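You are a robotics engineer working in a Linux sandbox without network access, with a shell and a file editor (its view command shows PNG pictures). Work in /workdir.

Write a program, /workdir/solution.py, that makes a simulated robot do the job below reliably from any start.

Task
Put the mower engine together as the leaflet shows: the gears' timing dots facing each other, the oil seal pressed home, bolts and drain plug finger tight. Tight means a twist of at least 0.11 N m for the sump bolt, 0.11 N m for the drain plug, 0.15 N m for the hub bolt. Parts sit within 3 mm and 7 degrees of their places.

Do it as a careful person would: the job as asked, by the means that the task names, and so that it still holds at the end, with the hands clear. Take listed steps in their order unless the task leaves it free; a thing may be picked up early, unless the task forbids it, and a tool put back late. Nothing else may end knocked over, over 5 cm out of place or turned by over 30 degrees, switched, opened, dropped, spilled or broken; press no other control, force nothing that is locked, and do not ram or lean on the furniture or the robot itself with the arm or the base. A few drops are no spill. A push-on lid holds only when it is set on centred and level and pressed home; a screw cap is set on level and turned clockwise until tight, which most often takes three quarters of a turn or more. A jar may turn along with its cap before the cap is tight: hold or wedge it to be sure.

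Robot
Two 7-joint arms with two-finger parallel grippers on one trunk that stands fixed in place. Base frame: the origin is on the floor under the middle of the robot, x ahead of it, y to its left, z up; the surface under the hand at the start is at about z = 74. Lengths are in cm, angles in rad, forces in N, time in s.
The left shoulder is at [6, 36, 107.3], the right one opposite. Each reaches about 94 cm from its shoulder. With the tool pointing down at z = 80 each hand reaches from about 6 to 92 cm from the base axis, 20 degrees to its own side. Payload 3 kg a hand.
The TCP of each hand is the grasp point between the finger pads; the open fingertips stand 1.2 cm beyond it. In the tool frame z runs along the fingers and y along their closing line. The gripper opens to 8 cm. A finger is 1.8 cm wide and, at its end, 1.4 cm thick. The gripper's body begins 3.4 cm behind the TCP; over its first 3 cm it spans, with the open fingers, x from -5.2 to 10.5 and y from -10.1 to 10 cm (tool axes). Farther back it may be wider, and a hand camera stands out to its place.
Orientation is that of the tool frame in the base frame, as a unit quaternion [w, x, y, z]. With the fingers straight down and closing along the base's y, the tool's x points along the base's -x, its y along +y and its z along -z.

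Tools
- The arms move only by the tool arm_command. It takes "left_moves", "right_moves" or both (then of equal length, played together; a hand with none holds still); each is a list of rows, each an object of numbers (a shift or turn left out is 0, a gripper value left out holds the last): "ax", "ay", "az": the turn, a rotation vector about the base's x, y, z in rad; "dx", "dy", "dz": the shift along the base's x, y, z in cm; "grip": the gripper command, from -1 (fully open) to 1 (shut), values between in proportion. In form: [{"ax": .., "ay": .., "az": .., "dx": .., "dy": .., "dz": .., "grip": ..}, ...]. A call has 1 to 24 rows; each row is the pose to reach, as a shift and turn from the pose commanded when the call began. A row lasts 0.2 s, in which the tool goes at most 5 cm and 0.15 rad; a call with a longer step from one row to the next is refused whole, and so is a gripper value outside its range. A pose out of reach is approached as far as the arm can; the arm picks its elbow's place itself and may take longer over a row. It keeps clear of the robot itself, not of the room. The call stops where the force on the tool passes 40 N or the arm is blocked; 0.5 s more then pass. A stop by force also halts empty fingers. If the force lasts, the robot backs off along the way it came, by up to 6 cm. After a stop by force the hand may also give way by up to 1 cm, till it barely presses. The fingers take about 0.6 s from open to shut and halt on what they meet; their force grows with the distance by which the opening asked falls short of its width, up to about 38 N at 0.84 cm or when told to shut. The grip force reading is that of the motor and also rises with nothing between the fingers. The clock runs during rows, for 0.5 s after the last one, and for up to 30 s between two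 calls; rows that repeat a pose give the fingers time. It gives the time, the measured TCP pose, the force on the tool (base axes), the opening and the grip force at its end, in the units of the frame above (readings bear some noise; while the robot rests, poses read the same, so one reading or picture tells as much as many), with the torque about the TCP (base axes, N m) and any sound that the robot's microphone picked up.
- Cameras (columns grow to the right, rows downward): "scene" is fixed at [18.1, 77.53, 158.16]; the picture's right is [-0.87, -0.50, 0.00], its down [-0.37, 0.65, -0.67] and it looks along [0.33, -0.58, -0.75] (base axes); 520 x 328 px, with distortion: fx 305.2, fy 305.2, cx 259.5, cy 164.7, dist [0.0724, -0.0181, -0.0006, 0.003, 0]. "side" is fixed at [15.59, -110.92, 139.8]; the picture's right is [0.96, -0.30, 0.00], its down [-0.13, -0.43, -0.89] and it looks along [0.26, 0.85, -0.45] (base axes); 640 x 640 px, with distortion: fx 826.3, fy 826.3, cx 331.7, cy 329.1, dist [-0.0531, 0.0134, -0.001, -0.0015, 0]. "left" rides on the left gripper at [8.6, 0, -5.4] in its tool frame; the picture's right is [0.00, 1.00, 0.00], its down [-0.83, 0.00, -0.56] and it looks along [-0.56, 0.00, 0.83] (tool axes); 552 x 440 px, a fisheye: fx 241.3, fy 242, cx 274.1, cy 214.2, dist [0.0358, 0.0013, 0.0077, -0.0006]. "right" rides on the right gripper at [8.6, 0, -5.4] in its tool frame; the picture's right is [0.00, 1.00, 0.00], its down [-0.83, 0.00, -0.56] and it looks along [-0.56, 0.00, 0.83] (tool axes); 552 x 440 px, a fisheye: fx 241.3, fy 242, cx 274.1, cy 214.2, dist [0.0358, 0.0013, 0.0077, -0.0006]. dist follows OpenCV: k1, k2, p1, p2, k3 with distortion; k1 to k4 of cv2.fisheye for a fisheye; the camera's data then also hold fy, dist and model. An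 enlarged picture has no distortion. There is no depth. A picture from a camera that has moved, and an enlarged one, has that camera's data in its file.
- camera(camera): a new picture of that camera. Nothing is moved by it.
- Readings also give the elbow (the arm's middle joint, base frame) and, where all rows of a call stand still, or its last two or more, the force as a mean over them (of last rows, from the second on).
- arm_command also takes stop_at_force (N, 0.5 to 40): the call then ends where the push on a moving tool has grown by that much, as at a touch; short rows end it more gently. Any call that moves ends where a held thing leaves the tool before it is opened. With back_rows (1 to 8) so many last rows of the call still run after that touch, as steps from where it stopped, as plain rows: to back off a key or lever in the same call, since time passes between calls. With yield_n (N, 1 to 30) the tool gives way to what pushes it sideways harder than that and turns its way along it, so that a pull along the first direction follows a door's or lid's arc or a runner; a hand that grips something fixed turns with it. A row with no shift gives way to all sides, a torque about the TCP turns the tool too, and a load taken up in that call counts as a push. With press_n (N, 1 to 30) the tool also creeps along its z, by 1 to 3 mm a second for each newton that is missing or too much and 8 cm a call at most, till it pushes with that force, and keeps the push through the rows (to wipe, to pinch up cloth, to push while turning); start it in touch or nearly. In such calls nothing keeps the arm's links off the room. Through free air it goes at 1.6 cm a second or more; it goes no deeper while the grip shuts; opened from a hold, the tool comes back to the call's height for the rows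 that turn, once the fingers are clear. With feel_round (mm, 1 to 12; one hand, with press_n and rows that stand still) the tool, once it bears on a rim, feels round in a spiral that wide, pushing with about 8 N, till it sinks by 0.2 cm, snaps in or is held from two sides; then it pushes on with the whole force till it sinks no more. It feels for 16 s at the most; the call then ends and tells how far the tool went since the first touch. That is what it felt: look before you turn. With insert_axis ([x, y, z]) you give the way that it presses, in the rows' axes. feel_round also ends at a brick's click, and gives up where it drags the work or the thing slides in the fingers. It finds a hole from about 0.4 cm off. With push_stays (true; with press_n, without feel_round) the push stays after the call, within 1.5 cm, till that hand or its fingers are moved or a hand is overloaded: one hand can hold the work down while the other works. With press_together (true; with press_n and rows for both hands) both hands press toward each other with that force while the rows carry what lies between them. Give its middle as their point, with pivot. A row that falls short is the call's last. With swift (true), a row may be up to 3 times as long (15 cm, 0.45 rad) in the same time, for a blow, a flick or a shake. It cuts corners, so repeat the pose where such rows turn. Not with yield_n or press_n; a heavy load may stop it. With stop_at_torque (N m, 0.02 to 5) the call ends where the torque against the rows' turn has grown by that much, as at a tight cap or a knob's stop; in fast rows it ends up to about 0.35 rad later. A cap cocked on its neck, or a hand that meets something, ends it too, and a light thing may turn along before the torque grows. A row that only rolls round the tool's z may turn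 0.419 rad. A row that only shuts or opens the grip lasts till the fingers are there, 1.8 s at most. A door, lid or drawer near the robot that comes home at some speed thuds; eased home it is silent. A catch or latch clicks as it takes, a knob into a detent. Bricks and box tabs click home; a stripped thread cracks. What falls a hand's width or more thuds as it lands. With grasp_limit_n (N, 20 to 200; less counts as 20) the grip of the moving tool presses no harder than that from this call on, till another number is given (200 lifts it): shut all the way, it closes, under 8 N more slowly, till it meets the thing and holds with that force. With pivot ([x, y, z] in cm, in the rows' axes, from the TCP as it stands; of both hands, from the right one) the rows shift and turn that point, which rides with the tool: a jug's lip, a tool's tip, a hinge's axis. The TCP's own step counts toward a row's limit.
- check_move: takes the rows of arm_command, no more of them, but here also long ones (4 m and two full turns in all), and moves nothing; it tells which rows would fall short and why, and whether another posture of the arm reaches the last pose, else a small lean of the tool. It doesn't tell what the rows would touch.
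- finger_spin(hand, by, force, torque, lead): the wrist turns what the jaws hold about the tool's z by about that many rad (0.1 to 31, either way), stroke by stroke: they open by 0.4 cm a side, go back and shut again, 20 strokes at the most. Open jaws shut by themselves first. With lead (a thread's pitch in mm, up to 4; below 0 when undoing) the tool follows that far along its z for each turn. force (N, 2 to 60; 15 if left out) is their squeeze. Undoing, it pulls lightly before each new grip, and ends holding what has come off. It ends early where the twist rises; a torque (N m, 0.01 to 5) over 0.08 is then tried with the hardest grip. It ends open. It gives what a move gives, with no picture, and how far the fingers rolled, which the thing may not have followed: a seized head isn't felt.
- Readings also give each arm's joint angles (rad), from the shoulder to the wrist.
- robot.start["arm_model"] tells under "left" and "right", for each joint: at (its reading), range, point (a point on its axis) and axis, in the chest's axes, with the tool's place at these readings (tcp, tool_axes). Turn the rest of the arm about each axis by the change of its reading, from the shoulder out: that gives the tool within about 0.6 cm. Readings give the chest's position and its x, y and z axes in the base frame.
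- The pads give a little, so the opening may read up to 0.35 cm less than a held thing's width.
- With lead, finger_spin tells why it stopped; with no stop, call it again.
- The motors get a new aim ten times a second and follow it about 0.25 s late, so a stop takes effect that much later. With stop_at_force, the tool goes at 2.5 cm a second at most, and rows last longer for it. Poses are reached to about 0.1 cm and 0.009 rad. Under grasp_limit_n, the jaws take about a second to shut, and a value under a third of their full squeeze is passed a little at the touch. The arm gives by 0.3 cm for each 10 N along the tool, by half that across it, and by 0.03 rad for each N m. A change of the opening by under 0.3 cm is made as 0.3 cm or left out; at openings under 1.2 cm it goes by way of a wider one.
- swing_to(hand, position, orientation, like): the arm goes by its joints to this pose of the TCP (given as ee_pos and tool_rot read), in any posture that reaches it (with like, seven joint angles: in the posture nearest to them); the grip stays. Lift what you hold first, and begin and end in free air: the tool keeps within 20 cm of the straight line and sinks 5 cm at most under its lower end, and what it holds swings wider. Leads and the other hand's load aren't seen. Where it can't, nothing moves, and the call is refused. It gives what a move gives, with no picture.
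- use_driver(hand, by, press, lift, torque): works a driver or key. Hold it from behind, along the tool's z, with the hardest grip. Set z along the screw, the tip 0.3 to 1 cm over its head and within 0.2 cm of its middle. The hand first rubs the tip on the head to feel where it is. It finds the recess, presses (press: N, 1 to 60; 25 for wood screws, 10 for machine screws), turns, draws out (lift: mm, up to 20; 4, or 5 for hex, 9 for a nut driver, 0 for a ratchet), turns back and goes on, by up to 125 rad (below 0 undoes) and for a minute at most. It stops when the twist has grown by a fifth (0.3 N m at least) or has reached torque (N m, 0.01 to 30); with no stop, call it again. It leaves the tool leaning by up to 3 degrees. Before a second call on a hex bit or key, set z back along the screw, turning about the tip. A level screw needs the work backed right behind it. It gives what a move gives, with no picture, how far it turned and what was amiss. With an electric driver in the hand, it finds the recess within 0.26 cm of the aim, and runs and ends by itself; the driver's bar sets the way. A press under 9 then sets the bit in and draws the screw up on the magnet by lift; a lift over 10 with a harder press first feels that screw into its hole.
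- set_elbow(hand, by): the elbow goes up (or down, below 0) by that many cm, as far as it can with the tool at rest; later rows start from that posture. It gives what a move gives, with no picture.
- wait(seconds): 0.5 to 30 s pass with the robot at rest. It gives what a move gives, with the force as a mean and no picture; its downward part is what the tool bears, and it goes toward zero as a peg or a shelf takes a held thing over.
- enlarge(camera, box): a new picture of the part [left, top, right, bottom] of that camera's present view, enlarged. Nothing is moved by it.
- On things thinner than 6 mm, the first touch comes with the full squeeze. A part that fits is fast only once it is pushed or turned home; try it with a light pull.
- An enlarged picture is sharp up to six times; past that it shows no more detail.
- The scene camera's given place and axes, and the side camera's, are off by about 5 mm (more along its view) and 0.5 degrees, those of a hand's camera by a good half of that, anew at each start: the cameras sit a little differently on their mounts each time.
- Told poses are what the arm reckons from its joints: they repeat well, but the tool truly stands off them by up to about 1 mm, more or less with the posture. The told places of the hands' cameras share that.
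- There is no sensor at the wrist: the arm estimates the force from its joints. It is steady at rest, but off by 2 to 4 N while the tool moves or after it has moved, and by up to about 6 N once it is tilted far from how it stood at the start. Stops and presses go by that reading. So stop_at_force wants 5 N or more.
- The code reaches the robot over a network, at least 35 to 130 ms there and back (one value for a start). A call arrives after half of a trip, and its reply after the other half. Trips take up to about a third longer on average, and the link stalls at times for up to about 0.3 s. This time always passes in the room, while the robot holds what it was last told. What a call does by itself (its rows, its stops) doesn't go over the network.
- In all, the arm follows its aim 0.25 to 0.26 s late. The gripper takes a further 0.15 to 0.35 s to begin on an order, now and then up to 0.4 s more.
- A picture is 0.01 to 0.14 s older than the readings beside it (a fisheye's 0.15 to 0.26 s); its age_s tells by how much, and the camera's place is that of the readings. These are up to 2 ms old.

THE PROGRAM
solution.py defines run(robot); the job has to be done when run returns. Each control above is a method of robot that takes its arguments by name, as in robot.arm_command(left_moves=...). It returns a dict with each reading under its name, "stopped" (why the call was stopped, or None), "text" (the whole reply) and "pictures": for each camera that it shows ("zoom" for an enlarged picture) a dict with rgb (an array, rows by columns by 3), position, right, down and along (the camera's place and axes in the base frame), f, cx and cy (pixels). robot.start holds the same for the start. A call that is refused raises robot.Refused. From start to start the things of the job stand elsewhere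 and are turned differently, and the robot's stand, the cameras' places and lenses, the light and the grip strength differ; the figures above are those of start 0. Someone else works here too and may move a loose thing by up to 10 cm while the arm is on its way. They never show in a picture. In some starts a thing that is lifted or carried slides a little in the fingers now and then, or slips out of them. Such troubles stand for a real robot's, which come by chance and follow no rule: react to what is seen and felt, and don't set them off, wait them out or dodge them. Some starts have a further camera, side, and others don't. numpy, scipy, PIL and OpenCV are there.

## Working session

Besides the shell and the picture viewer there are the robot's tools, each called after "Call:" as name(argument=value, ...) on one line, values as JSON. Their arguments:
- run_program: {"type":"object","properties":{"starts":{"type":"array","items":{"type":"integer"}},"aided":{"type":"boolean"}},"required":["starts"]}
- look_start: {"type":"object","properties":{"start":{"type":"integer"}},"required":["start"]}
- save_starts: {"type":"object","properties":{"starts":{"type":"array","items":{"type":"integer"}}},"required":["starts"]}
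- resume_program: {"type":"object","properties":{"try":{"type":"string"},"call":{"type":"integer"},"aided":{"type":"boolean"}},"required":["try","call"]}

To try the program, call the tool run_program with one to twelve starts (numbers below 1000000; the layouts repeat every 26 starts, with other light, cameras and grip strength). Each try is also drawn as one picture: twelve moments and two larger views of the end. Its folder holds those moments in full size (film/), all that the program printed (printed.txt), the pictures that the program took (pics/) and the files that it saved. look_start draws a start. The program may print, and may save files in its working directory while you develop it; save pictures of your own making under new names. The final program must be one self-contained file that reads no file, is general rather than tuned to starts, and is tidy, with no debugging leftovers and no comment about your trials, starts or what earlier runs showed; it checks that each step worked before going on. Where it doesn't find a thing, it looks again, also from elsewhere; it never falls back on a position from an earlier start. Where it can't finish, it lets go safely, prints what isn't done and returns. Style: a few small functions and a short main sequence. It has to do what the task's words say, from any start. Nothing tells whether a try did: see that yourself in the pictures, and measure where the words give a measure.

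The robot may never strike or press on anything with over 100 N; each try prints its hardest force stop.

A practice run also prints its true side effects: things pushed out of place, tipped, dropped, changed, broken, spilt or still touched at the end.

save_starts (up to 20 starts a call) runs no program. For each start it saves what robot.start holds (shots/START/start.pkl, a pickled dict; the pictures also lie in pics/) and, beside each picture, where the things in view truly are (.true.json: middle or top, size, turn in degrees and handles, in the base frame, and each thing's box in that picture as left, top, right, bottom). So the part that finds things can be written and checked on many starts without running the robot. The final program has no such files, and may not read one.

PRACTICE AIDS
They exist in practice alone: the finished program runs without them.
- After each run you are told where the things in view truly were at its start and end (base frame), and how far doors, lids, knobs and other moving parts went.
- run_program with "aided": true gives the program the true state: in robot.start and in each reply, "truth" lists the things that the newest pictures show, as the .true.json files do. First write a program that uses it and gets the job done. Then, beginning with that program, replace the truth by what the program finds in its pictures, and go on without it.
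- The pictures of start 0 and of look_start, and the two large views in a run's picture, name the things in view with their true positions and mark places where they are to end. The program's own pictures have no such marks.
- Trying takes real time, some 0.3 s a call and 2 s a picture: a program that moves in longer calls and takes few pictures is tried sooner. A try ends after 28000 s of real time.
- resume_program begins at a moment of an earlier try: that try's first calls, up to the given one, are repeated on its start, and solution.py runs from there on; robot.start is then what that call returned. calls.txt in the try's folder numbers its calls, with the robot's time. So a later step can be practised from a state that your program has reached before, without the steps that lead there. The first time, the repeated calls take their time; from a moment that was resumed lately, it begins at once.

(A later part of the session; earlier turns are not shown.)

```bash
cd /workdir && cat src/e_planning.py
```

```text
# ------------------------------------------------------------------------------------- planning

BENCH_LEVEL, CRUISE = 74, 34
Fit = collections.namedtuple('Fit', 'seats mouth tips width drop spins play', defaults=(24, .8))
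FITS = {  # where a part sits and first meets the engine; how it is gripped, and how far it may slide down by itself
    'crank gear': Fit([(0, 0, 7)], 18.15, 1.28, 3.1, 1.3, 1),
    'camshaft': Fit([(*CAM, 2.4)], 4.1, 6.2, 1.44, .3, 1),
    'strainer': Fit([(*STRAINER, 5.8)], 7.22, 1.9, 2, .3),
    'governor gear': Fit([(*GOVERNOR, 7)], 10, 1.3, 1.6, .6, 16),
    'washer': Fit([(0, 0, 9.2)], 18.15, .05, 3.8, 1),
    'spool': Fit([(*GOVERNOR, 9.05)], 10, .45, 1.3, .4),
    'dowel': Fit([(*at, 6.8) for at in DOWEL_HOLES], 8, 1.45, 1, .2),
    'gasket': Fit([(0, 0, 8)], 9.2, -.7, .87, .95, 1),
    'cover': Fit([(0, 0, 8.12)], 16.6, 3.5, 4.36, .3, 1),
    'sump bolt': Fit([(*at, 7.72) for at in BOLT_HOLES], 11.1, 4.58, 1.25, 2.5, 24, 1.2),
    'drain plug': Fit([(*DRAIN, 11.2)], 11.6, 1.62, 1.7, .2, 6),
    'seal': Fit([(0, 0, 17.7)], 18.15, .36, .55, .3),
    'pulley': Fit([(0, 0, 13.9)], 18.15, .6, 4.8, 1),
    'hub': Fit([(0, 0, 15.7)], 18.15, 1.9, 5.2, .3),
    'hub bolt': Fit([(0, 0, 17.6)], 18.9, 2.76, 1.6, .6),
}
THREADED, SOFT = ('sump bolt', 'drain plug', 'hub bolt'), ('gasket', 'seal')
TILTS = (0, 15, -15, 30, -30, 40, -40, 50, -50, 58)
COVER_WEIGHT = (-1.6, 2.4, 0)
Grasps = collections.namedtuple('Grasps', 'tools cost width opening')
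Plan = collections.namedtuple('Plan', 'cost hand grasp width opening fetch_joints seat seat_joints')


class Thing:
    """A part, a fixture or an unknown obstacle, and where it is."""

    def __init__(self, kind, frame, model=None):
        self.kind, self.frame, self.model = kind, frame, model or MODELS[kind]
        self.seated = False

    @property
    def place(self):
        return self.frame[:3, 3]

    @property
    def middle(self):
        return carry(self.frame, self.model.height / 2 * Z)

    @property
    def lying(self):
        return tilt_of(self.frame) > .6

    @property
    def round(self):
        return FITS[self.kind].spins == 24 and self.kind not in THREADED

    def rolls(self, frame):
        """The frame with each turn that a hexagon head may have."""
        return frame @ spins(60)[range(-5, 5) if self.kind in THREADED else [0]]

    def blocks(self):
        """Upright prisms from the floor up that cover the thing."""
        lean = math.sin(tilt_of(self.frame))
        for prism in self.model.prisms:
            ends = carry(self.frame, [(x, y, z) for x, y, _ in prism.circles for z in (prism.low, prism.high)])
            radii = np.repeat(prism.circles[:, 2], 2) + .1 * isinstance(prism, Gear)
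            circles = np.c_[ends[:, :2], radii][::1 if lean > .1 else 2]
            yield Prism(circles, 0, (ends[:, 2] + lean * radii).max(), None if lean > .1 else prism.wall)

    def corners(self, margin):
        """Points round the thing, to aim a picture at."""
        middles = carry(self.frame, [(x, y, z) for prism in self.model.prisms for x, y, _ in prism.circles
                                     for z in (prism.low, prism.high)])
        radii = np.array([r for prism in self.model.prisms for r in prism.circles[:, 2] for _ in range(2)])
        ways = np.r_[np.eye(3), -np.eye(3)] @ self.frame[:3, :3].T
        reach = radii[:, None] * [1, 1, 0, 1, 1, 0] + margin
        return (middles[:, None] + reach[..., None] * ways).reshape(-1, 3)


@functools.cache
def hand_skin(opening):
    """Points on the hand, each with the room that it needs."""
    pads = Model(fingers(opening)).skin(.35)
    return np.r_[np.c_[pads, np.where(pads[:, 2] > -1, .03, .12)], np.c_[BODY_SKIN, np.full(len(BODY_SKIN), .3)]]


def sides(blocks, points, reach):
    """For each block near the points: the block, which points, and their level distance from it."""
    low, high = points.min(0) - reach, points.max(0) + reach
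    for block in blocks:
        if block.high > low[2] and (abs(np.clip(block.middle, low[:2], high[:2]) - block.middle) < block.radius).all():
            near = np.flatnonzero(points[:, 2] < block.high + reach)
            near = near[(abs(points[near, :2] - block.middle) < block.radius + reach).all(1)]
            side = block.beside(points[near])
            yield block, near, np.maximum(side, -side - block.wall) if block.wall else side


def crowding(blocks, points, room):
    """A cost for each set of points: it grows as they near the blocks, and is inf where one lacks its room."""
    count, size = points.shape[:2]
    points, cost = points.reshape(-1, 3), np.zeros(count)
    for block, near, side in sides(blocks, points, 2 + room.max()):
        above, gaps = points[near, 2] - block.high, np.full(count, 9.)
        np.minimum.at(gaps, near // size, np.hypot(np.maximum(side, 0), np.maximum(above, 0)) - room[near % size])
        cost += np.where(gaps < 0, np.inf, np.exp(-abs(gaps) / .4))
    return cost


def hand_crowding(blocks, tools, opening):
    """The crowding of the open hand in each pose; a few of its points weed out most poses first."""
    skin, costs = hand_skin(opening), np.zeros(len(tools))
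    for points in (skin[::23], skin):
        free = np.isfinite(costs)
        costs[free] = crowding(blocks, spread(tools[free], points), points[:, 3]) if free.any() else 0
    return costs


def lift_needed(blocks, points, room):
    """How far each set of points has to rise for every point to have its room above the blocks."""
    count, size = points.shape[:2]
    points, lift = points.reshape(-1, 3), np.zeros(count)
    for block, near, side in sides(blocks, points, room.max()):
        need = room[near % size]
        np.maximum.at(lift, near // size, (side < need) * (block.high + need - points[near, 2]))
    return lift


def spread(tools, points):
    return points[:, :3] @ tools[:, :3, :3].mT + tools[:, None, :3, 3]


def raised(frames, lifts):
    frames = frames.copy()
    frames[..., 2, 3] += lifts
    return frames


def spins(count):
    return np.array([flat(0, 0, 0, k * 2 * math.pi / count) for k in range(count)])


def upright_grasp(tips, tilt):
    """The tool over the z axis, leaning about its closing line, with its lowest corner at a height."""
    low, aside = 1.2 * math.cos(tilt) + .9 * abs(math.sin(tilt)), 1.2 * abs(math.sin(tilt)) - .9 * math.cos(tilt)
    return pose((math.copysign(max(aside, 0), tilt), 0, tips + low), turn(tilt * Y)) @ DOWN


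def band_grips(model):
    """Frames on the band of a soft ring, away from any ears, with their y axis across it."""
    rim, out = next(model.prisms[0].outlines(.8))
    middles = rim - out * model.prisms[0].wall / 2
    free = np.all([np.ones(len(rim)), *(ear.beside(middles) > .9 for ear in model.prisms[1:])], 0)
    return np.array([flat(*at, heading(way) + side * math.pi / 2)
                     for at, way in zip(middles[free], out[free]) for side in (-1, 1)])


def standing_grasps(thing):
    fit, soft = FITS[thing.kind], thing.kind in SOFT
    sides = band_grips(thing.model) if soft else spins(12)[1::2] if thing.kind in THREADED else spins(24)
    for tilt in np.radians(TILTS[3 * soft:]):
        tools = sides @ upright_grasp(fit.tips, tilt)
        sag = .6 * abs(tools[:, :3, 1] @ np.cross(COVER_WEIGHT, Z)) * (thing.kind == 'cover')
        yield Grasps(tools, 2 * abs(tilt) + sag, fit.width, fit.width + .9)


def lying_grasps(thing, floor):
    """Grasps of a bolt, by its shank or its head, that leave its tip free."""
    shank, flange = thing.model.prisms[1:3]
    local = inv(flat(*thing.place[:2], floor + .08, heading(thing.frame[:3, 2]))) @ thing.frame
    crest, face = carry(local, (0, 0, flange.low))[0] - flange.radius * local[2, 2], carry(local, (0, 0, flange.high))
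    for lean in np.radians([50, 40, 30, 15, 0]):
        grasps = upright_grasp(0, lean) @ spins(2)
        corner = carry(grasps[0], (-.9, 0, 1.2))[0]
        if shank.high > 4:
            x = crest - .2 - corner - (2 * flange.radius - .2) * math.tan(lean)
            yield Grasps(inv(local) @ flat(x, 0) @ grasps, 2 * abs(lean - .4), 2 * shank.radius, 2 * shank.radius + .9)
        if lean:
            x, z = face[0] + .1 + 1.8 * math.cos(lean) - corner, max(0, face[2] - 1.8 * math.sin(lean))
            width = FITS[thing.kind].width
            yield Grasps(inv(local) @ flat(x, 0, z) @ grasps, 1.5 + 2 * abs(lean - .6), width, width + .9)


def pinched(tools, points, margin):
    """Which of the points lie between the pads, grown by a margin, and their span along the closing line."""
    x, y, z = np.moveaxis(spread(inv(tools), points), -1, 0)
    between = (abs(x) < .9 + margin) & (z < 1.2 + margin)
    return between, np.where(between, y, 9).min(1), np.where(between, y, -9).max(1)


def rough_grasps(thing, floor, chance, count=1200):
    """Random grasps across and along a thing, however it rests; they are good enough to shift it."""
    along, skew, lean, roll, offset, lift = chance.uniform(-1, 1, (6, count, 1))
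    side, length, lying = np.arange(count)[:, None] % 6, thing.model.height, thing.lying
    yaw, endwise = math.pi * (side + skew), (side < 2) & lying
    skew, roll = lying * np.where(endwise, .15, .8) * skew ** 3, lying * np.where(endwise, .15, .45) * roll ** 3
    yaw = heading(thing.frame[:3, 2]) + skew + math.pi * (side + endwise / 2) if lying else yaw
    tools = np.tile(np.eye(4), (count, 1, 1))
    tools[:, :3, :3] = axes = turn(yaw * Z) @ turn(roll * X) @ turn(.95 * lean * Y) @ DOWN[:3, :3]
    tools[:, :3, 3] = carry(thing.frame, (.5 + .55 * along) * length * Z) + .9 * offset * axes[..., 0] - .6 * axes[..., 2]
    lowest = floor + .08 + abs(axes[:, 2]) @ (.9, 2.4, 1.2)
    tools[:, 2, 3] = np.maximum(lowest + lying * .5 * lift[:, 0] ** 4, tools[:, 2, 3] * (not lying))
    skin = carry(thing.frame, thing.model.skin(max(.25, thing.model.radius / 10)))
    (_, low, high), (_, firm_low, firm_high) = pinched(tools, skin, .12), pinched(tools, skin, -.12)
    tools[:, :3, 3] += axes[..., 1] * ((low + high) / 2)[:, None]
    held = length * pinched(tools, carry(thing.frame, np.linspace(0, length, 50)[:, None] * Z), -.05)[0].mean(1)
    costs = (3 * abs(np.sin(2 * skew)) + abs(lean) + 3 * abs(roll) + abs(along) + endwise)[:, 0] + 1.5 / (held + .05)
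    firm = (held > min(.25, length / 4)) & (firm_high - firm_low > high - low - .1 - .5 * abs(skew[:, 0]))
    firm &= (skin @ axes[..., 2].T).min(0) - (tools[:, :3, 3] * axes[..., 2]).sum(1) > -3.1
    openings = np.ceil((high - low + .45) / .25) * .25
    for opening in np.unique(openings[firm & (openings < 8)]):
        some = firm & (openings == opening)
        yield Grasps(inv(thing.frame) @ tools[some], costs[some], None, opening)


class Scene:
    """What is known of the bench, and the hands that work on it."""

    def __init__(self, hands):
        self.hands, self.things, self.level = hands, [], BENCH_LEVEL
        self.bench = self.case = self.bare = self.task = None
        self.just_seen, self.setbacks, self.chance = False, 0, np.random.default_rng(0)

    def place_engine(self, bench):
        self.bench, self.level, self.case = bench, bench[2, 3], Thing('case', bench, CASE)
        self.things = [self.case, Thing('racks', bench, RACKS)]

    def loose(self, *kinds):
        return [thing for thing in self.things if thing.kind in (kinds or FITS) and not thing.seated]

    def seats(self, kind):
        """The seats for a kind of part that are still empty."""
        seats = [self.bench @ flat(*at) for at in FITS[kind].seats]
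        return [seat for seat in seats if not any(
            thing.kind == kind and thing.seated and norm((thing.frame - seat)[:2, 3]) < 1 for thing in self.things)]

    def whim(self, size=None):
        """Random costs that grow with the setbacks, so that a failed way isn't just tried again."""
        return self.setbacks * self.chance.random(size)

    def blocks(self, but=None):
        top = box(-200, 200, -200, 200, 0, self.level)
        return [top, *(block for thing in self.things if thing is not but for block in thing.blocks())]

    def screens(self, but=None):
        return [(thing.model, thing.frame) for thing in self.things if thing is not but]

    def floor(self, point):
        """The height of what a loose thing at this point rests on."""
        return self.level + PLATE.high * (PLATE.beside(carry(inv(self.bench), point)) < .3)

    def perch(self, hand, tools):
        """The poses at cruising height above these; far ones are drawn in a little."""
        tools, out = raised(tools, self.level + CRUISE - tools[..., 2, 3]), tools[..., :2, 3] - hand.arm.shoulder[:2]
        tools[..., :2, 3] -= unit(out) * np.clip(norm(out, axis=-1, keepdims=True) - 74, 0, 5)
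        return tools

    def reach(self, hand, tools, costs, blocks):
        """Adds the arm's strain to the costs of tool poses; gives the postures at cruising height too."""
        costs, joints, open_ones = costs.copy(), np.zeros((len(tools), 7)), np.flatnonzero(np.isfinite(costs))
        if len(open_ones):
            tools = tools[open_ones]
            low, strain = hand.arm.postures(tools)
            halfway, between = hand.arm.solve(raised(tools, self.level + 14 - tools[:, 2, 3]), low, 12)
            joints[open_ones], above = hand.arm.solve(self.perch(hand, tools), halfway, 20)
            balls, other_shoulder = hand.arm.balls(low), disc(23, 0, 200, at=hand.arm.shoulder[:2] * (1, -1))
            crowd = crowding([other_shoulder, *blocks], balls, np.full(balls.shape[1], 6.))
            costs[open_ones] += strain + (between + above) / 2 + crowd
        return costs, joints

    def releases(self, tools, fit, width, blocks):
        """The lowest tool poses above these that leave room for the fingers, shut and open; and their costs."""
        skin = np.r_[hand_skin(round(width - .1, 2)), hand_skin(fit.width + fit.play)]
        lifts = lift_needed(blocks, spread(tools, skin), skin[:, 3] + .1)
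        tools = raised(tools, lifts)
        cost = np.where(lifts > fit.drop, np.inf, .3 * lifts)
        cost[lifts <= fit.drop] += hand_crowding(blocks, tools[lifts <= fit.drop], fit.width + fit.play)
        return tools, cost + 3 * np.maximum(0, -tools[:, 2, 0] - .3)

    def fetches(self, thing, anyhow=False):
        """For each hand and each set of grasps: what they cost, and the postures above them."""
        floor, others = self.floor(thing.middle), self.blocks(thing)
        blocks = others if thing.lying or anyhow else self.blocks()
        screens = [block for block in others if 0 < block.distance(thing.middle) < 9 and block.high > thing.middle[2] + 2]
        if anyhow and thing.model.radius < 5:
            families = rough_grasps(thing, floor, self.chance)
        else:
            families = lying_grasps(thing, floor) if thing.lying else standing_grasps(thing)
        for grasps in families:
            tools = thing.frame @ grasps.tools
            crowd = grasps.cost + hand_crowding(blocks, tools, grasps.opening)
            eyes = spread(raised(tools, 3.5), np.array([CAMERA_PLACE]))[:, 0]
            crowd += 2 * np.any([block.hides(eyes, thing.middle) for block in screens], 0)
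            crowd[crowd > np.sort(crowd)[:80][-1]] = np.inf
            for hand in self.hands:
                yield hand, grasps, *self.reach(hand, tools, crowd + self.whim() + self.whim(len(tools)), blocks)

    def plan(self, thing, seat):
        """The best way for one hand to bring a thing to a seat, or None."""
        fit, blocks, best = FITS[thing.kind], self.blocks(thing), Plan(np.inf, *[None] * 7)
        for hand, grasps, fetch, joints in self.fetches(thing):
            if fetch.min() < best.cost:
                count = len(fetch) if fit.spins == 1 else 2 if thing.lying else 1
                some = np.repeat([k for k in fetch.argsort()[:count] if fetch[k] < best.cost], fit.spins)
                tools = seat @ np.tile(spins(fit.spins), (len(some) // fit.spins, 1, 1)) @ grasps.tools[some]
                tools, cost = self.releases(tools, fit, grasps.width, blocks)
                cost, end_joints = self.reach(hand, tools, cost + fetch[some], blocks)
                k = cost.argmin()
                if cost[k] < best.cost:
                    grasp = grasps.tools[some[k]]
                    best = Plan(cost[k], hand, grasp, *grasps[2:], joints[some[k]], tools[k] @ inv(grasp), end_joints[k])
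        return best if best.hand else None

    def plan_upright(self, tips, opening, sweep=0):
        """The best hand, pose and posture with the fingertips at a point and room to turn clockwise by sweep."""
        tools, blocks = pose(tips + 1.2 * Z) @ spins(36) @ DOWN, self.blocks()
        crowd, options = hand_crowding(blocks, tools, opening), []
        windows = (np.arange(36)[:, None] - np.arange(-1, math.ceil(sweep / rad(10)) + 1)) % 36
        for hand in self.hands:
            costs, joints = self.reach(hand, tools, crowd, blocks)
            jumps = abs(np.diff(joints[windows], axis=1)).max((1, 2)) > .6
            costs = np.where(jumps, np.inf, costs[windows].max(1) + costs[windows].mean(1))
            k = costs.argmin()
            options.append((costs[k] + .3 * (abs(hand.tool[1, 3]) > 55), hand, tools[k], joints[k]))
        cost, *way = min(options, key=lambda option: option[0])
        if cost == np.inf:
            raise Trouble('no hand gets there')
        return way

    def plan_turning(self, tips, opening):
        """As plan_upright, with the widest stroke that there is room for."""
        for sweep in np.radians([120, 100, 80, 60, 40]):
            with contextlib.suppress(Trouble):
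                return *self.plan_upright(tips, opening, sweep - rad(10)), sweep
        raise Trouble('no hand has room to turn')

    def clearings(self, thing):
        """Spots of bare bench top, the roomiest and handiest first."""
        spots = self.bare
        room = np.min([block.beside(spots) + 4 * (block.high < self.level + 4) for block in self.blocks(thing)[1:]], 0)
        worth = 2 * np.minimum(room, thing.model.radius + 11) - .08 * norm(spots - thing.place, axis=1)
        worth -= .15 * abs(spots[:, 0] - 52) + .1 * abs(spots[:, 1])
        chosen = []
        for spot in spots[np.argsort(-worth)]:
            if len(chosen) < 5 and all(norm(spot - other) > 9 for other in chosen):
                chosen.append(spot)
        return chosen

    def holds(self, thing):
        """The best few ways to take hold of a thing anyhow; hard places get a longer search."""
        options = []
        for patience in range(20):
            options += [(costs.min(), hand, grasps.tools[k], *grasps[2:], joints[k])
                        for hand, grasps, costs, joints in self.fetches(thing, True)
                        for k in [costs.argmin()] if costs[k] < np.inf]
            if thing.model.radius > 5 or any(option[0] < 3.5 + patience / 4 for option in options):
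                break
        return sorted(options, key=lambda option: option[0])[:3]

    def plan_shift(self, thing, seat):
        """A way to set a thing down at a place from where it can be brought to its seat, or None."""
        start, blocks = thing.frame, self.blocks(thing)
        foot = pose((*thing.middle[:2], self.floor(thing.middle) if thing.lying else thing.place[2]))
        for cost, hand, grasp, width, opening, joints in self.holds(thing):
            for spot in self.clearings(thing):
                frames = pose(spot) @ spins(12) @ inv(foot) @ start
                costs, ends = self.reach(hand, frames @ grasp, hand_crowding(blocks, frames @ grasp, opening + .5), blocks)
                for k in np.argsort(costs + abs(ends - joints).max(1) / 4)[:min(3, np.isfinite(costs).sum())]:
                    thing.frame = frames[k]
                    onward, thing.frame = self.plan(thing, seat), start
                    if onward:
                        return Plan(cost + onward.cost, hand, grasp, width, opening, joints, frames[k], ends[k])
        return None
```

```bash
cd /workdir && cat src/f_handling.py src/g_survey.py
```

```text
# ------------------------------------------------------------------------------------- handling

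Dot = collections.namedtuple('Dot', 'place weights contrast')
DOTS = {'crank gear': Dot((0, 1.75, 1.2), (0, 1, -1), .15), 'camshaft': Dot((0, -3.05, 5.8), (-1, 0, 0), .12)}


def rise(scene, hand):
    gap = scene.level + CRUISE - hand.tool[2, 3]
    if gap > 1:
        lifts = np.minimum([.4, 1, 2, 3.5, 6, *range(9, int(gap) + 8, 4)], gap)
        hand.send(np.outer(lifts[:np.argmax(lifts) + 1], [0, 0, 1, 0, 0, 0]))


def cruise(scene, hand, goal, joints):
    """Swing to a pose high above the bench; in stages, if the arm can't do it at once."""
    try:
        arrived = hand.swing(goal, joints)
    except Trouble:
        postures = np.linspace(hand.reading('joint angles'), joints, 5)[1:]
        tools = hand.arm.forward(postures)[0]
        tools[:, 2, 3], tools[-1] = np.maximum(tools[:, 2, 3], scene.level + CRUISE), goal
        arrived = all(map(hand.swing, tools, hand.arm.solve(tools, postures)[0]))
    if not arrived:
        raise Trouble('the arm was stopped on its way')


def park(scene, hand):
    goal = pose((30, math.copysign(62, hand.arm.shoulder[1]), scene.level + CRUISE + 4)) @ DOWN
    if norm(goal[:3, 3] - hand.tool[:3, 3]) > 3:
        rise(scene, hand)
        cruise(scene, hand, goal, hand.arm.postures(goal[None])[0][0])


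def fly(scene, hand, tool, joints):
    """Bring a hand to cruising height above a pose; the other hand makes room first."""
    rise(scene, hand)
    for other in scene.hands:
        if other is not hand:
            park(scene, other)
    cruise(scene, hand, scene.perch(hand, tool), joints)


def headroom(scene, hand, tool, room):
    """How far above a pose the hand has to be to have that much room all round."""
    skin = hand_skin(round(hand.opening, 1))
    return lift_needed(scene.blocks(), spread(tool[None], skin), skin[:, 3] + room)[0]


def lower(scene, hand, goal, opening=None, last=0.):
    """Down to a pose: briskly through free air, guarded near things and over the last stretch."""
    brisk = max(last, scene.level + 11 - goal[2, 3], headroom(scene, hand, goal, 2))
    if hand.tool[2, 3] > goal[2, 3] + brisk + 1:
        hand.move(raised(goal, brisk), stride=4, grip=opening)
    elif opening:
        hand.grip(opening)
    if norm(goal[:3, 3] - hand.tool[:3, 3]) > .15 and hand.creep(goal) > .3:
        raise Trouble('the hand met something on its way down')


def leanings(model, frame, floor):
    """The frame of a lying thing with one end or the other propped up."""
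    middle, skin = carry(frame, model.height / 2 * Z), model.skin(.5)
    frames = np.array([turned(frame, pitch * laid(frame)[:3, 1], middle) for pitch in np.linspace(-.6, .6, 13)])
    return raised(frames, floor - spread(frames, skin)[..., 2].min(1))


def fit_lying(model, views, frame, floor, reach, screens):
    """Refine the frame of a lying thing, flat on the floor if that fits about as well."""
    axes, centre, spin = laid(frame)[:3, [2, 1, 0]], model.height / 2 * Z, .08 * (len(model.prisms[-1].circles) > 1)
    rest = flat(0, 0, floor, heading(frame[:3, 2])) @ model.on_side @ inv(laid(frame)) @ frame
    rest = shifted(rest, (carry(frame, centre) - carry(rest, centre)) * [1, 1, 0])
    frame, share = refine(model, views, frame, (.2, .2, .15, spin, .05, .05), reach, screens, axes, centre)
    rest, other = refine(model, views, rest, (.2, .2, .01, spin, 0, .05), reach + .1, screens, axes, centre)
    return laid(rest if other > share - .06 else frame), max(share, other)


def locate(scene, thing, views, span=1., sweep=None, propped=True):
    """Fit a resting thing to the pictures, within span of its known place; returns the share of edges that fit."""
    model, screens, floor = thing.model, scene.screens(thing), scene.floor(thing.middle)
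    sweep = sweep or min(.3, span / model.radius / 4 * (1 + 2 * thing.lying))
    angles = np.linspace(-sweep, sweep, max(7, int(sweep / .05))) if thing.lying or not thing.round else [0]
    frames = [turned(thing.frame, angle * Z, thing.middle) for angle in angles]
    steps, reach = np.linspace(-span, span, 21), max(.12, span / 6)
    starts = [likeliest(model, views, frames, grid(steps, steps, [0]), span / 10, screens, .03 / span)]
    if thing.lying and propped:
        frames = [turned(frame, angle * Z, thing.middle) for frame in leanings(model, starts[0], floor) for angle in (-.08, 0, .08)]
        starts.append(likeliest(model, views, frames, grid(*[np.linspace(-1, 1, 17)] * 2, [0]), .12, screens, .02))
    fits = []
    for handicap, frame in zip((0, .04), starts):
        if thing.kind in THREADED:
            frame = likeliest(model, views, thing.rolls(frame), grid(*[steps[9:12]] * 2, [0]), span / 10, screens)
        frame, share = (fit_lying(model, views, frame, floor, reach, screens) if thing.lying else
                        refine(model, views, frame, (.2, .2, .05, 0, 0, .08 * (not thing.round)), reach, screens))
        fits.append((share - handicap, frame))
    share, frame = max(fits, key=lambda fit: fit[0])
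    thing.frame = frame if share > .35 else thing.frame
    return share


def shows(scene, thing, view):
    """The share of a thing's edges that a picture has where they are expected; None if the thing is hidden."""
    points, normals, _ = view.model_edges(thing.model, thing.frame, scene.screens(thing))
    if len(points) > 20:
        return view.match(view.pixels(points), normals, max(2., .1 * view.scale(thing.place)))[1].mean()
    return None


def read_dot(scene, thing, views):
    """Turn a gear's frame by whole teeth to where its timing dot shows; returns whether it shows."""
    dot = DOTS[thing.kind]
    frames = thing.frame @ spins(next(prism.count for prism in thing.model.prisms if isinstance(prism, Gear)))
    points, contrast, weight = spread(frames, dot.place + grid(*[(-.07, .07)] * 2, [0])), 0, 1e-9
    for view in views:
        seen = view.sees(points.mean(1) + .1 * Z, scene.screens()) * view.scale(thing.place)
        tone = np.log(view.sample(view.pixels(points)).mean(1)) @ dot.weights
        contrast, weight = contrast + seen * (tone - np.maximum(np.roll(tone, 2), np.roll(tone, -2))), weight + seen
    contrast = contrast / weight + np.zeros(len(frames))
    second, best = np.argsort(contrast)[-2:]
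    clear = contrast[best] > max(dot.contrast, 1.6 * contrast[second])
    thing.frame = frames[best * clear]
    return clear


def ferry(scene, hand, goal, joints):
    """Carry the held thing to above a tool pose, as low as the things on the way allow."""
    start, end = hand.reading('joint angles'), hand.arm.solve(goal[None], joints[None])[0][0]
    legs = math.ceil(max(norm(goal[:3, 3] - hand.tool[:3, 3]) / 9, abs(end - start).max() / .5))
    postures = np.linspace(start, end, 6 * legs + 1)
    tools = hand.arm.forward(postures)[0]
    tools[0], tools[-1] = hand.aim, goal
    tools[:-1, 2, 3] = hand.aim[2, 3]
    points = np.r_[hand_skin(round(hand.opening, 1))[:, :3], carry(inv(hand.grasp), hand.load.model.skin(.8))]
    balls = hand.arm.balls(hand.arm.solve(tools, postures)[0])
    blocks = [box(-200, 200, -200, 200, 0, scene.level + 4), *scene.blocks()]
    lifts = np.maximum(lift_needed(blocks, spread(tools, points), np.full(len(points), 1.8)),
                       lift_needed(blocks, balls, np.full(balls.shape[1], 6.)))
    heights = np.maximum.accumulate(tools[:, 2, 3] + lifts)[[*range(6, len(tools), 6), -1]]
    tools = raised(tools[::6], heights - tools[::6, 2, 3])
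    postures = hand.arm.solve(tools, postures[::6])[0]
    if not (hand.move(tools[0], stride=1) and all(map(hand.swing, tools[1:], postures[1:]))):
        raise Trouble(f'the {hand.load.kind} slipped out')


def regard(scene, hand):
    """Look at the held thing, and note how it sits in the fingers."""
    thing, grasp = hand.load, hand.grasp
    thing.frame, model = hand.tool @ inv(grasp), thing.model
    view, screens, centre = hand.look(thing.corners(.8)), scene.screens(), grasp[:3, 3]
    views = [view.reddened() if thing.kind == 'gasket' else view]
    side, up = hand.tool[:3, 1], thing.frame[:3, 2]
    axes, spin = np.c_[unit(np.cross(side, up)), side, up], .06 * (not thing.round)

    def fitted(frame, tilt, handicap):
        slack = (.15, .06, .1, .4 * tilt, tilt, spin)
        frame, share = refine(model, views, frame, slack, .15 + model.radius * tilt, screens, axes, centre)
        return share - handicap, frame

    shifts = grid(np.linspace(-.3, .3, 7), np.linspace(-.15, .15, 5), (-.1, 0, .1)) @ axes.T
    near = likeliest(model, views, thing.rolls(thing.frame), shifts, .1, screens, .2)
    fits = [fitted(near, 0, 0), fitted(near, .06, .06)]
    if max(fit[0] for fit in fits) < .7 or model.height > 3 * model.radius:
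        turns = grid([0], np.linspace(-.6, .6, 17), np.linspace(-.18, .18, 9) if model.radius > 5 else [0]) @ axes.T
        frames = [turned(frame, vector, hand.tool[:3, 3]) for vector in turns for frame in thing.rolls(thing.frame)]
        shifts = grid(np.linspace(-.6, .6, 9), [0], np.linspace(-1.2, .3, 11)) @ axes.T
        fits.append(fitted(likeliest(model, views, frames, shifts, .15 + model.radius / 50, screens), .06, .07))
    share, frame = max(fits, key=lambda fit: fit[0])
    thing.frame = frame
    if share < .35:
        raise Trouble(f'the {thing.kind} is not seen in the hand')
    hand.grasp = inv(thing.frame) @ hand.tool


def sight_case(scene, hand, near):
    """How far from its known place this hand sees the engine round a point, and the pictures."""
    views = [hand.look(), hand.look(near + 4 * grid((-1, 1), (-1, 1), (0,)))]
    target = next((thing for thing in scene.things if thing.kind == 'cover' and thing.seated), scene.case)
    screens = scene.screens(target) + ([(hand.load.model, hand.load.frame)] if hand.load else [])
    shifts = grid(*[np.linspace(-.4, .4, 11)] * 2, (-.12, 0, .12))
    frame = likeliest(target.model, views, [target.frame], shifts, .08, screens, .1)
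    frame, share = refine(target.model, views, frame, (.1, .1, .06, 0, 0, 0), .12, screens)
    return (frame[:3, 3] - target.place) * (share > .3), views


# --------------------------------------------------------------------------------------- survey

def station(scene, hands, eye, points, tilts=(0, 15), height=CRUISE):
    """Bring a camera to about above eye, facing the points; returns the hand that got there most easily."""
    options = []
    for hand in hands:
        ways = grid(tilts, range(0, 360, 30), (0, 7, 14))
        back = unit(hand.arm.shoulder[:2] + (45, 0) - eye[:2])
        tools = np.array([pose(axes=turn(rad(yaw) * Z) @ turn(rad(tilt) * Y)) @ DOWN for tilt, yaw, _ in ways])
        tools[:, :2, 3] = eye[:2] + ways[:, 2:] * back - (tools @ hand.camera)[:, :2, 3]
        tools[:, 2, 3] = scene.level + height
        framed = np.array([hand.framed(hand.view_from(tool).pixels(points)).mean() for tool in tools])
        costs, joints = scene.reach(hand, tools, 10 * (1 - framed) + ways[:, 2] / 4, scene.blocks())
        costs += .3 * abs(joints - hand.reading('joint angles')).max(1)
        k = costs.argmin()
        options.append((costs[k] + .8 * (abs(hand.tool[1, 3]) > 55), hand, tools[k], joints[k]))
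    cost, hand, tool, joints = min(options, key=lambda option: option[0])
    if cost == np.inf:
        raise Trouble('no hand can look there')
    fly(scene, hand, tool, joints)
    if height < CRUISE or hand.opening < 7.5:
        hand.move(tool, grip=8)
    return hand


def vantage(scene, hands, eye, points, *ways):
    return station(scene, hands, eye, points, *ways).look(points)


def peek(scene, thing):
    """Station a hand for a slanting view of a thing, from a side where little hides it."""
    eyes, points = ring(thing.middle + 26 * Z, 13), thing.corners(0)[::3] + .1 * Z
    hidden = [np.any([model.hides(carry(inv(frame), points), carry(inv(frame), eye))
                      for model, frame in scene.screens(thing)], 0).mean() for eye in eyes]
    costs = 10 * np.array(hidden) + norm(eyes[:, :2] - (45, 0), axis=1) / 20 + scene.whim(len(eyes))
    return station(scene, scene.hands, eyes[costs.argmin()], thing.corners(2.5), (0, 15, -15), 27)


def ring(middle, radius):
    return middle + radius * spins(12)[:, :3, 0]


def spot_case(views):
    """The bench frame, roughly: the crankcase stands on the largest patch of yellow."""
    xs, ys = np.arange(20, 100, .5), np.arange(-55, 55, .5)
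    spots, yellow = grid(xs, ys, [BENCH_LEVEL]), 0
    for view in views:
        red, green, blue = view.sample(view.pixels(spots).reshape(len(xs), -1, 2)).reshape(-1, 3).T
        yellow += (green - blue > np.maximum(.27 * green, 2.5 * abs(red - green))) & view.sees(spots)
    mass = cv2.GaussianBlur(cv2.blur(np.minimum(yellow, 1).astype('f4').reshape(len(xs), -1), (44, 39)), (0, 0), 6)
    frames = [flat(*spots[mass.argmax()], yaw) @ flat(*-PLATE.middle) for yaw in np.linspace(-.3, .3, 11)]
    frame = likeliest(CASE, views, frames, grid(*[np.linspace(-9, 9, 55)] * 2, (-1, 0, 1)), .33, pull=.005)
    return refine(CASE, views, frame, (.5, .5, .5, 0, 0, .03), .5)


def find_case(scene):
    views = [hand.look() for hand in scene.hands]
    for y in (0, -25, 25, None):
        frame, share = spot_case(views)
        if share > .45:
            return frame
        if y is not None:
            views = [station(scene, scene.hands, np.array([45, y]), ring(np.array([55, y, BENCH_LEVEL]), 20)).look()]
    raise Trouble('the engine is not in sight')


def fit_mount(views, bench):
    """The bench frame from pictures of the crankcase from several sides; corrects the views' mount."""
    shifts, rows, seen = grid(*[np.linspace(-1.8, 1.8, 25)] * 2, np.linspace(-1.5, 1.5, 5)), [.3 * np.eye(6)[3:]], [0 * Z]
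    for view in views:
        frame = likeliest(CASE, [view], [bench], shifts, .2, pull=.01)
        frame, share = refine(CASE, [view], frame, (.3, .3, .5, 0, 0, .02), .3)
        rows.append(3 * share ** 2 * np.c_[np.eye(3), -view.told[:3, :3]])
        seen.append(3 * share ** 2 * (frame - bench)[:3, 3])
    shift, mount = np.linalg.lstsq(np.concatenate(rows), np.concatenate(seen))[0].reshape(2, 3)
    for view in views:
        view.set_mount(view.mount + np.r_[mount, 0, 0, 0])
    frame, share = refine(CASE, views, shifted(bench, shift), (.5, .5, .5, 0, 0, .02, .3, .3, .5, .008, .008, .008), .3)
    if share < .5:
        raise Trouble('the engine does not show clearly')
    return frame


def pad_offset(view, tool, opening):
    """How far from their true place the camera sees the dark faces of the finger pads."""
    pads = Model([box(side * (opening / 2 + .066), side * (opening / 2 + 1.005), -.5, 1, 0, .75, seen='top')
                  for side in (-1, 1)], .05)
    frame = tool @ pose(axes=np.c_[Y, Z, X])
    near = likeliest(pads, [view], [frame], grid(*[np.linspace(-.4, .4, 17)] * 3), .05, pull=.1)
    seen, share = refine(pads, [view], near, (.2, .2, .2), .12)
    return (seen - frame)[:3, 3] * (share > .6)


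def calibrate(scene):
    """Correct the cameras' mounts by the crankcase and the fingers; gives the bench frame and the pictures."""
    frames, pictures, middle = [], [], carry(scene.bench, (-1, 2, 8))
    for hand in scene.hands:
        views = [vantage(scene, [hand], middle + aside, ring(middle, 11), [tilt], 27)
                 for aside, tilt in (((-17, 0, 0), -10), ((0, 13, 0), 0), ((-2, 0, 0), 35), ((0, -13, 0), 0))]
        frame, whole = fit_mount(views, scene.bench), hand.look()
        for _ in range(5):
            offset = pad_offset(View(whole.lens, views[0].mount), hand.tool, hand.opening)
            views[0].mount[:3] -= offset @ whole.told[:3, :3]
            frame = refine(CASE, views, frame, (.2, .2, .2, 0, 0, .005, 0, 0, 0, .005, .005, .005), .2)[0]
        hand.mount = views[0].mount
        frames.append(frame)
        pictures += views
    return flat(*np.mean(frames, 0)[:3, 3], heading(np.mean(frames, 0)[:3, 0])), pictures


def overview(scene):
    """Pictures of the whole work area; after setbacks they are taken from other places."""
    spots = [(x, y, 0) for y, xs in ((-33, (-4, 16)), (-8, (16, -4)), (16, (-4, 16)), (41, (16, -4))) for x in xs]
    eyes = np.array(spots) * (1.6, 1.2, 0) - (7.6, 0, 0) + np.clip(3 * (scene.whim((8, 3)) - scene.whim((8, 3))), -7, 7)
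    views = []
    for eye, spot in zip(carry(scene.bench, eyes), carry(scene.bench, spots)):
        with contextlib.suppress(Trouble):
            views.append(vantage(scene, scene.hands, eye, ring(spot, 20)))
    return views
```

```bash
cd /workdir && cat src/h_recognise.py src/z_main.py
```

```text
# ---------------------------------------------------------------------------------- recognition

GREY = (.01, .03)
HUES = {'strainer': (.165, .35), 'washer': (.16, .33), 'sump bolt': (.11, .44), 'spool': (.28, .42),
        'seal': (.265, .12), 'hub': (.61, 0), 'governor gear': (-.245, -.24), 'camshaft': (.064, .167),
        'gasket': (.4, .05)}
HOLDERS = {'washer': [(-13.5, -21.3, 1.4)], 'gasket': [(9.7, -29, 1.2)], 'drain plug': [(-5.97, -37.3, 3.53)],
           'camshaft': [(9, 31.2, .4)]}
ROLLERS = (*THREADED, 'dowel', 'strainer', 'spool')
LEAFLET = Model([box(k, 26.4 - k, -21, 21, 0, min(26.6, 2 * k + 2), seen='') for k in range(13)])


def chart(scene, step):
    """A grid of spots over the bench top."""
    xs, ys = np.arange(-24, 52, step), np.arange(-54, 74, step)
    return carry(scene.bench, grid(xs, ys, [0])).reshape(len(xs), len(ys), 3)


def gather(views, images, points):
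    """The pictures' values at the points, one layer for each view; nan where a view doesn't tell."""
    values = np.full((len(views), *points.shape[:-1]), np.nan, 'f4')
    for layer, view, image in zip(values, views, images):
        pixels = view.pixels(points)
        inside = view.covers(pixels)
        u, v = (pixels[inside] + .5).astype(int).T
        layer[inside] = image[v, u]
    return values


def average(values, axis=0, least=1):
    return np.nansum(values, axis) / np.maximum(np.isfinite(values).sum(axis), least)


def widened(mask, cells):
    size = 2 * math.ceil(cells) + 1
    return cv2.dilate(mask.astype('u1'), cv2.getStructuringElement(cv2.MORPH_ELLIPSE, (size, size))) > 0


def flesh(model, frame):
    """Some points of a resting model that show its own colour from above."""
    if tilt_of(frame) > .6:
        return carry(frame, grid((-.15, .15), (-.15, .15), np.linspace(.3, model.height - .3, 8)))
    points = np.concatenate([rim - out * min(prism.wall or prism.radius, .7) / 2 + prism.high * Z
                             for prism in model.prisms for rim, out in [next(Prism.outlines(prism, .5))]])
    points = points[~model.hides(points + .2 * Z, 500 * Z)] - .05 * Z
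    return carry(frame, points[::1 + len(points) // 50])


def resting_poses(kind):
    """The ways that a part may rest, with its middle above the origin."""
    model = MODELS[kind]
    ways = [(np.eye(4), 60 if model.radius > 5 else 1)] * (kind not in THREADED)
    ways += [(model.on_side, 30)] if kind in ROLLERS else []
    for frame, count in ways:
        yield spins(count) @ shifted(frame, -carry(frame, model.height / 2 * Z) * [1, 1, 0])


def halo(thing, views, tints):
    """How much the surroundings of a thing have its colour."""
    screens = [(thing.model, thing.frame)]
    return average(np.concatenate([tint[view.outlined(screens, .8) & ~view.outlined(screens, .35)]
                                   for view, tint in zip(views, tints)]))


class Survey:
    """Pictures of the bench, and what in them is not yet explained."""

    def __init__(self, scene, views):
        self.scene, self.views = scene, views
        self.hidden = [view.outlined(view.screens, .5) for view in views]
        self.spots = chart(scene, .5)
        self.bare = (gather(views, self.masked([view.green for view in views]), self.spots) > 0).any(0)
        self.top = Prism(self.spots[~widened(~self.bare, 2)] * (1, 1, 0), 0, 0)
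        self.explain([(Model([prism for prism in model.prisms if prism is not PLATE]), frame)
                      for model, frame in scene.screens()])

    def masked(self, images):
        return [np.where(hidden, np.nan, image) for hidden, image in zip(self.hidden, images)]

    def explain(self, screens, margin=.2):
        self.hidden = [hidden | view.outlined(screens, margin) for view, hidden in zip(self.views, self.hidden)]

    def add(self, thing):
        self.scene.things.append(thing)
        self.explain([(thing.model, thing.frame)], .2 if thing.kind in MODELS else 1)

    def near(self, point):
        return [view for view in self.views if view.covers(view.pixels(point), 10)]

    def find_leaflet(self):
        """The leaflet stands where a straight edge of its width bounds the bare top."""
        bare = cv2.GaussianBlur(self.bare.astype('f4'), (0, 0), 1)
        outside = np.r_[grid((-1.5, -.5), np.linspace(-21, 21, 15)), grid((.5, 2, 4), (-23, -21.7, 21.7, 23))]
        inside = np.r_[grid((.5, 1.5), np.linspace(-19, 19, 15)), grid((.5, 2, 4), (-20.3, -19, 19, 20.3))]
        places, options = grid(np.arange(12, 44, .5), np.arange(-24, 24, .5)), []
        for yaw in np.radians(np.arange(-30, 31, 1.5)):
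            cells = ((places[:, None] + np.r_[outside, inside] @ turn(yaw * Z)[:2, :2].T + (24.25, 54.25)) * 2).astype(int)
            values = bare[tuple(np.moveaxis(np.clip(cells, 0, np.array(bare.shape) - 1), -1, 0))]
            scores = values[:, :len(outside)].mean(1) - values[:, len(outside):].mean(1)
            options.append((scores.max(), flat(*places[scores.argmax()], 0, yaw)))
        score, frame = max(options, key=lambda option: option[0])
        if score > .35:
            self.add(Thing('leaflet', self.scene.bench @ frame, LEAFLET))

    def sightings(self, kind, images):
        """Poses in which the pictures' colours and edges suggest a part."""
        model = MODELS[kind]
        step = np.clip(model.radius / 8, .3, .7)
        spots = chart(self.scene, step)
        spots[..., 2] = self.scene.floor(spots)
        for frames in resting_poses(kind):
            probe = min(flesh(model, frames[0]), key=lambda point: norm(point[:2]))
            tinted = average(gather(self.views, images, spots + probe[2] * Z)) > .4
            shifts = spots[widened(tinted, norm(probe[:2]) / step)]
            shifts = shifts[self.top.beside(shifts) < 1]
            scores = np.array([average(gather(self.views, images, flesh(model, frame) + shifts[:, None]), (0, 2), 16)
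                               for frame in frames])
            some = scores.max(0, initial=0) > .3
            shifts, scores = shifts[some], scores[:, some]
            edges = np.full((len(self.views), *scores.shape), np.nan)
            for layer, view in zip(edges, self.views):
                seen = view.covers(view.pixels(shifts + probe), 10)
                if seen.any():
                    centre = shifts[seen].mean(0)
                    layer[:, seen] = search(model, [view], pose(centre) @ frames, shifts[seen] - centre, step)
            scores += average(edges)
            for _ in range(3 if model.radius > 3 else 10):
                if scores.max(initial=0) > .6:
                    k, j = np.unravel_index(scores.argmax(), scores.shape)
                    yield shifted(frames[k], shifts[j])
                    scores[:, norm(shifts - shifts[j], axis=1) < max(1.2, model.height / 3)] = 0

    def confirm(self, thing, tint):
        """Take a close look at a doubtful sighting."""
        views = [peek(self.scene, thing).look(thing.corners(2.5))]
        locate(self.scene, thing, views, 1., math.pi if thing.lying else .2)
        share, tints = locate(self.scene, thing, views, .3), [views[0].likeness(HUES.get(thing.kind, GREY))]
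        tint = max(tint, average(gather(views, tints, flesh(thing.model, thing.frame)), None))
        self.rating = share, tint, halo(thing, views, tints)
        return share * tint ** .25 * (1 - halo(thing, views, tints) / 2) > .52 and not self.buried(thing)

    def buried(self, thing):
        points = carry(thing.frame, thing.model.skin(.5))
        return np.mean(np.any([model.distance(carry(inv(frame), points)) < -.25 for model, frame in self.scene.screens()], 0)) > .1

    def find(self, kind, former):
        """Add the missing parts of a kind to the scene; they may be in a holder or where they were before."""
        scene, options = self.scene, []
        tints = [view.likeness(HUES.get(kind, GREY)) for view in self.views]
        fresh = self.masked(tints)
        known = former + [scene.bench @ flat(*at) for at in HOLDERS.get(kind, [])]
        known += scene.seats(kind) if kind == scene.task else []
        for k, frame in enumerate([*known, *self.sightings(kind, fresh)]):
            thing, new = Thing(kind, frame), k >= len(known)
            if views := self.near(thing.middle):
                share = locate(scene, thing, views, .6, .55 if kind == 'drain plug' else .2, False)
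                tint = average(gather(self.views, fresh if new else tints, flesh(thing.model, thing.frame)), None, 16)
                options.append((share * tint ** .5 * (1 - (new and halo(thing, self.views, tints))), thing, new, tint))
        self.log = sorted(options, key=lambda option: -option[0])
        doubted = []
        for score, thing, new, tint in self.log:
            others = [other.middle for other in scene.loose(kind) + doubted if other.lying == thing.lying]
            wanted = len(scene.loose(kind)) < len(scene.seats(kind)) and len(doubted) < 5 and score > .2
            if wanted and not (new and self.buried(thing)) and all(norm(thing.middle - at) > 1.1 for at in others):
                if score > (.6 if new else .5) or self.confirm(thing, tint):
                    self.add(thing)
                else:
                    doubted.append(thing)

    def find_rest(self):
        """Whatever else stands on the bench becomes an obstacle, as high as the pictures allow."""
        scene, odd = self.scene, self.masked([~view.green for view in self.views])
        solid = np.array([average(gather(self.views, odd, self.spots + z * Z)) > .9 for z in np.arange(.3, 6, .5)])
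        heights = .5 + .5 * np.cumprod(solid, 0).sum(0)
        taken = solid[0] & ~self.bare & (self.top.beside(self.spots) < 0) & (scene.floor(self.spots) == scene.level)
        taken = widened(~widened(~taken, 1), 1)
        tiles = cv2.connectedComponents(taken.astype('u1'))[1] + 1000 * (self.spots[..., :2] // 5 @ (1, 100))
        for tile in np.unique(tiles[taken]):
            cells = taken & (tiles == tile)
            outline = np.pad(hull(self.spots[cells] * (1, 1, 0), 4), ((0, 0), (0, 1)), constant_values=.4)
            scene.things.append(Thing('obstacle', pose(scene.level * Z), Model([Prism(outline, 0, heights[cells].max(), seen='')])))
        scene.bare = self.spots[::4, ::4][(self.bare & (self.top.beside(self.spots) < -6))[::4, ::4]]


def take_stock(scene, views=()):
    """Look over the whole bench, and note anew where all loose things are."""
    views, former = [*views, *overview(scene)], scene.loose()
    scene.things = [thing for thing in scene.things if thing.seated or thing.kind in ('case', 'racks')]
    survey = Survey(scene, views)
    survey.find_leaflet()
    for kind in sorted(FITS, key=lambda kind: (kind in ('hub bolt', 'dowel'), -MODELS[kind].radius)):
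        if scene.seats(kind):
            survey.find(kind, [thing.frame for thing in former if thing.kind == kind])
    for gear in scene.loose(*DOTS):
        read_dot(scene, gear, survey.near(gear.middle))
    survey.find_rest()
    scene.just_seen = True


def check_bench(scene, view):
    """Raise Trouble if the picture shows bare bench top where a loose part should be."""
    for thing in scene.loose():
        points = flesh(thing.model, thing.frame)
        if view.sees(points, scene.screens(thing)).mean() > .8 and average(gather([view], [view.green], points), None) > .85:
            raise Trouble(f'the {thing.kind} has been moved')


# ----------------------------------------------------------------------------------------- main

def set_up(scene):
    """Find the engine, correct the cameras by it and find the parts."""
    scene.place_engine(find_case(scene))
    bench, views = calibrate(scene)
    scene.place_engine(bench)
    take_stock(scene, views)


def assemble(scene, kind):
    scene.task = kind
    while scene.seats(kind):
        persist(install, scene, kind)
    for seat in FITS[kind].seats if kind in THREADED or kind == 'seal' else ():
        thing = min((thing for thing in scene.things if thing.kind == kind),
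                    key=lambda thing: norm(thing.place - carry(scene.bench, seat)))
        persist(tighten if kind in THREADED else press_seal, scene, thing)


def run(robot):
    readings = dict(robot.start)
    scene, to_do = Scene([Hand(robot, name, readings) for name in ('left', 'right')]), list(FITS)
    try:
        persist(set_up, scene)
        while to_do:
            assemble(scene, to_do[0])
            to_do.pop(0)
        print('Done: the engine is together.')
    except Trouble as trouble:
        print(f'Not done: {", ".join(to_do)} ({trouble}).')
    with contextlib.suppress(Trouble):
        withdraw(scene)
```

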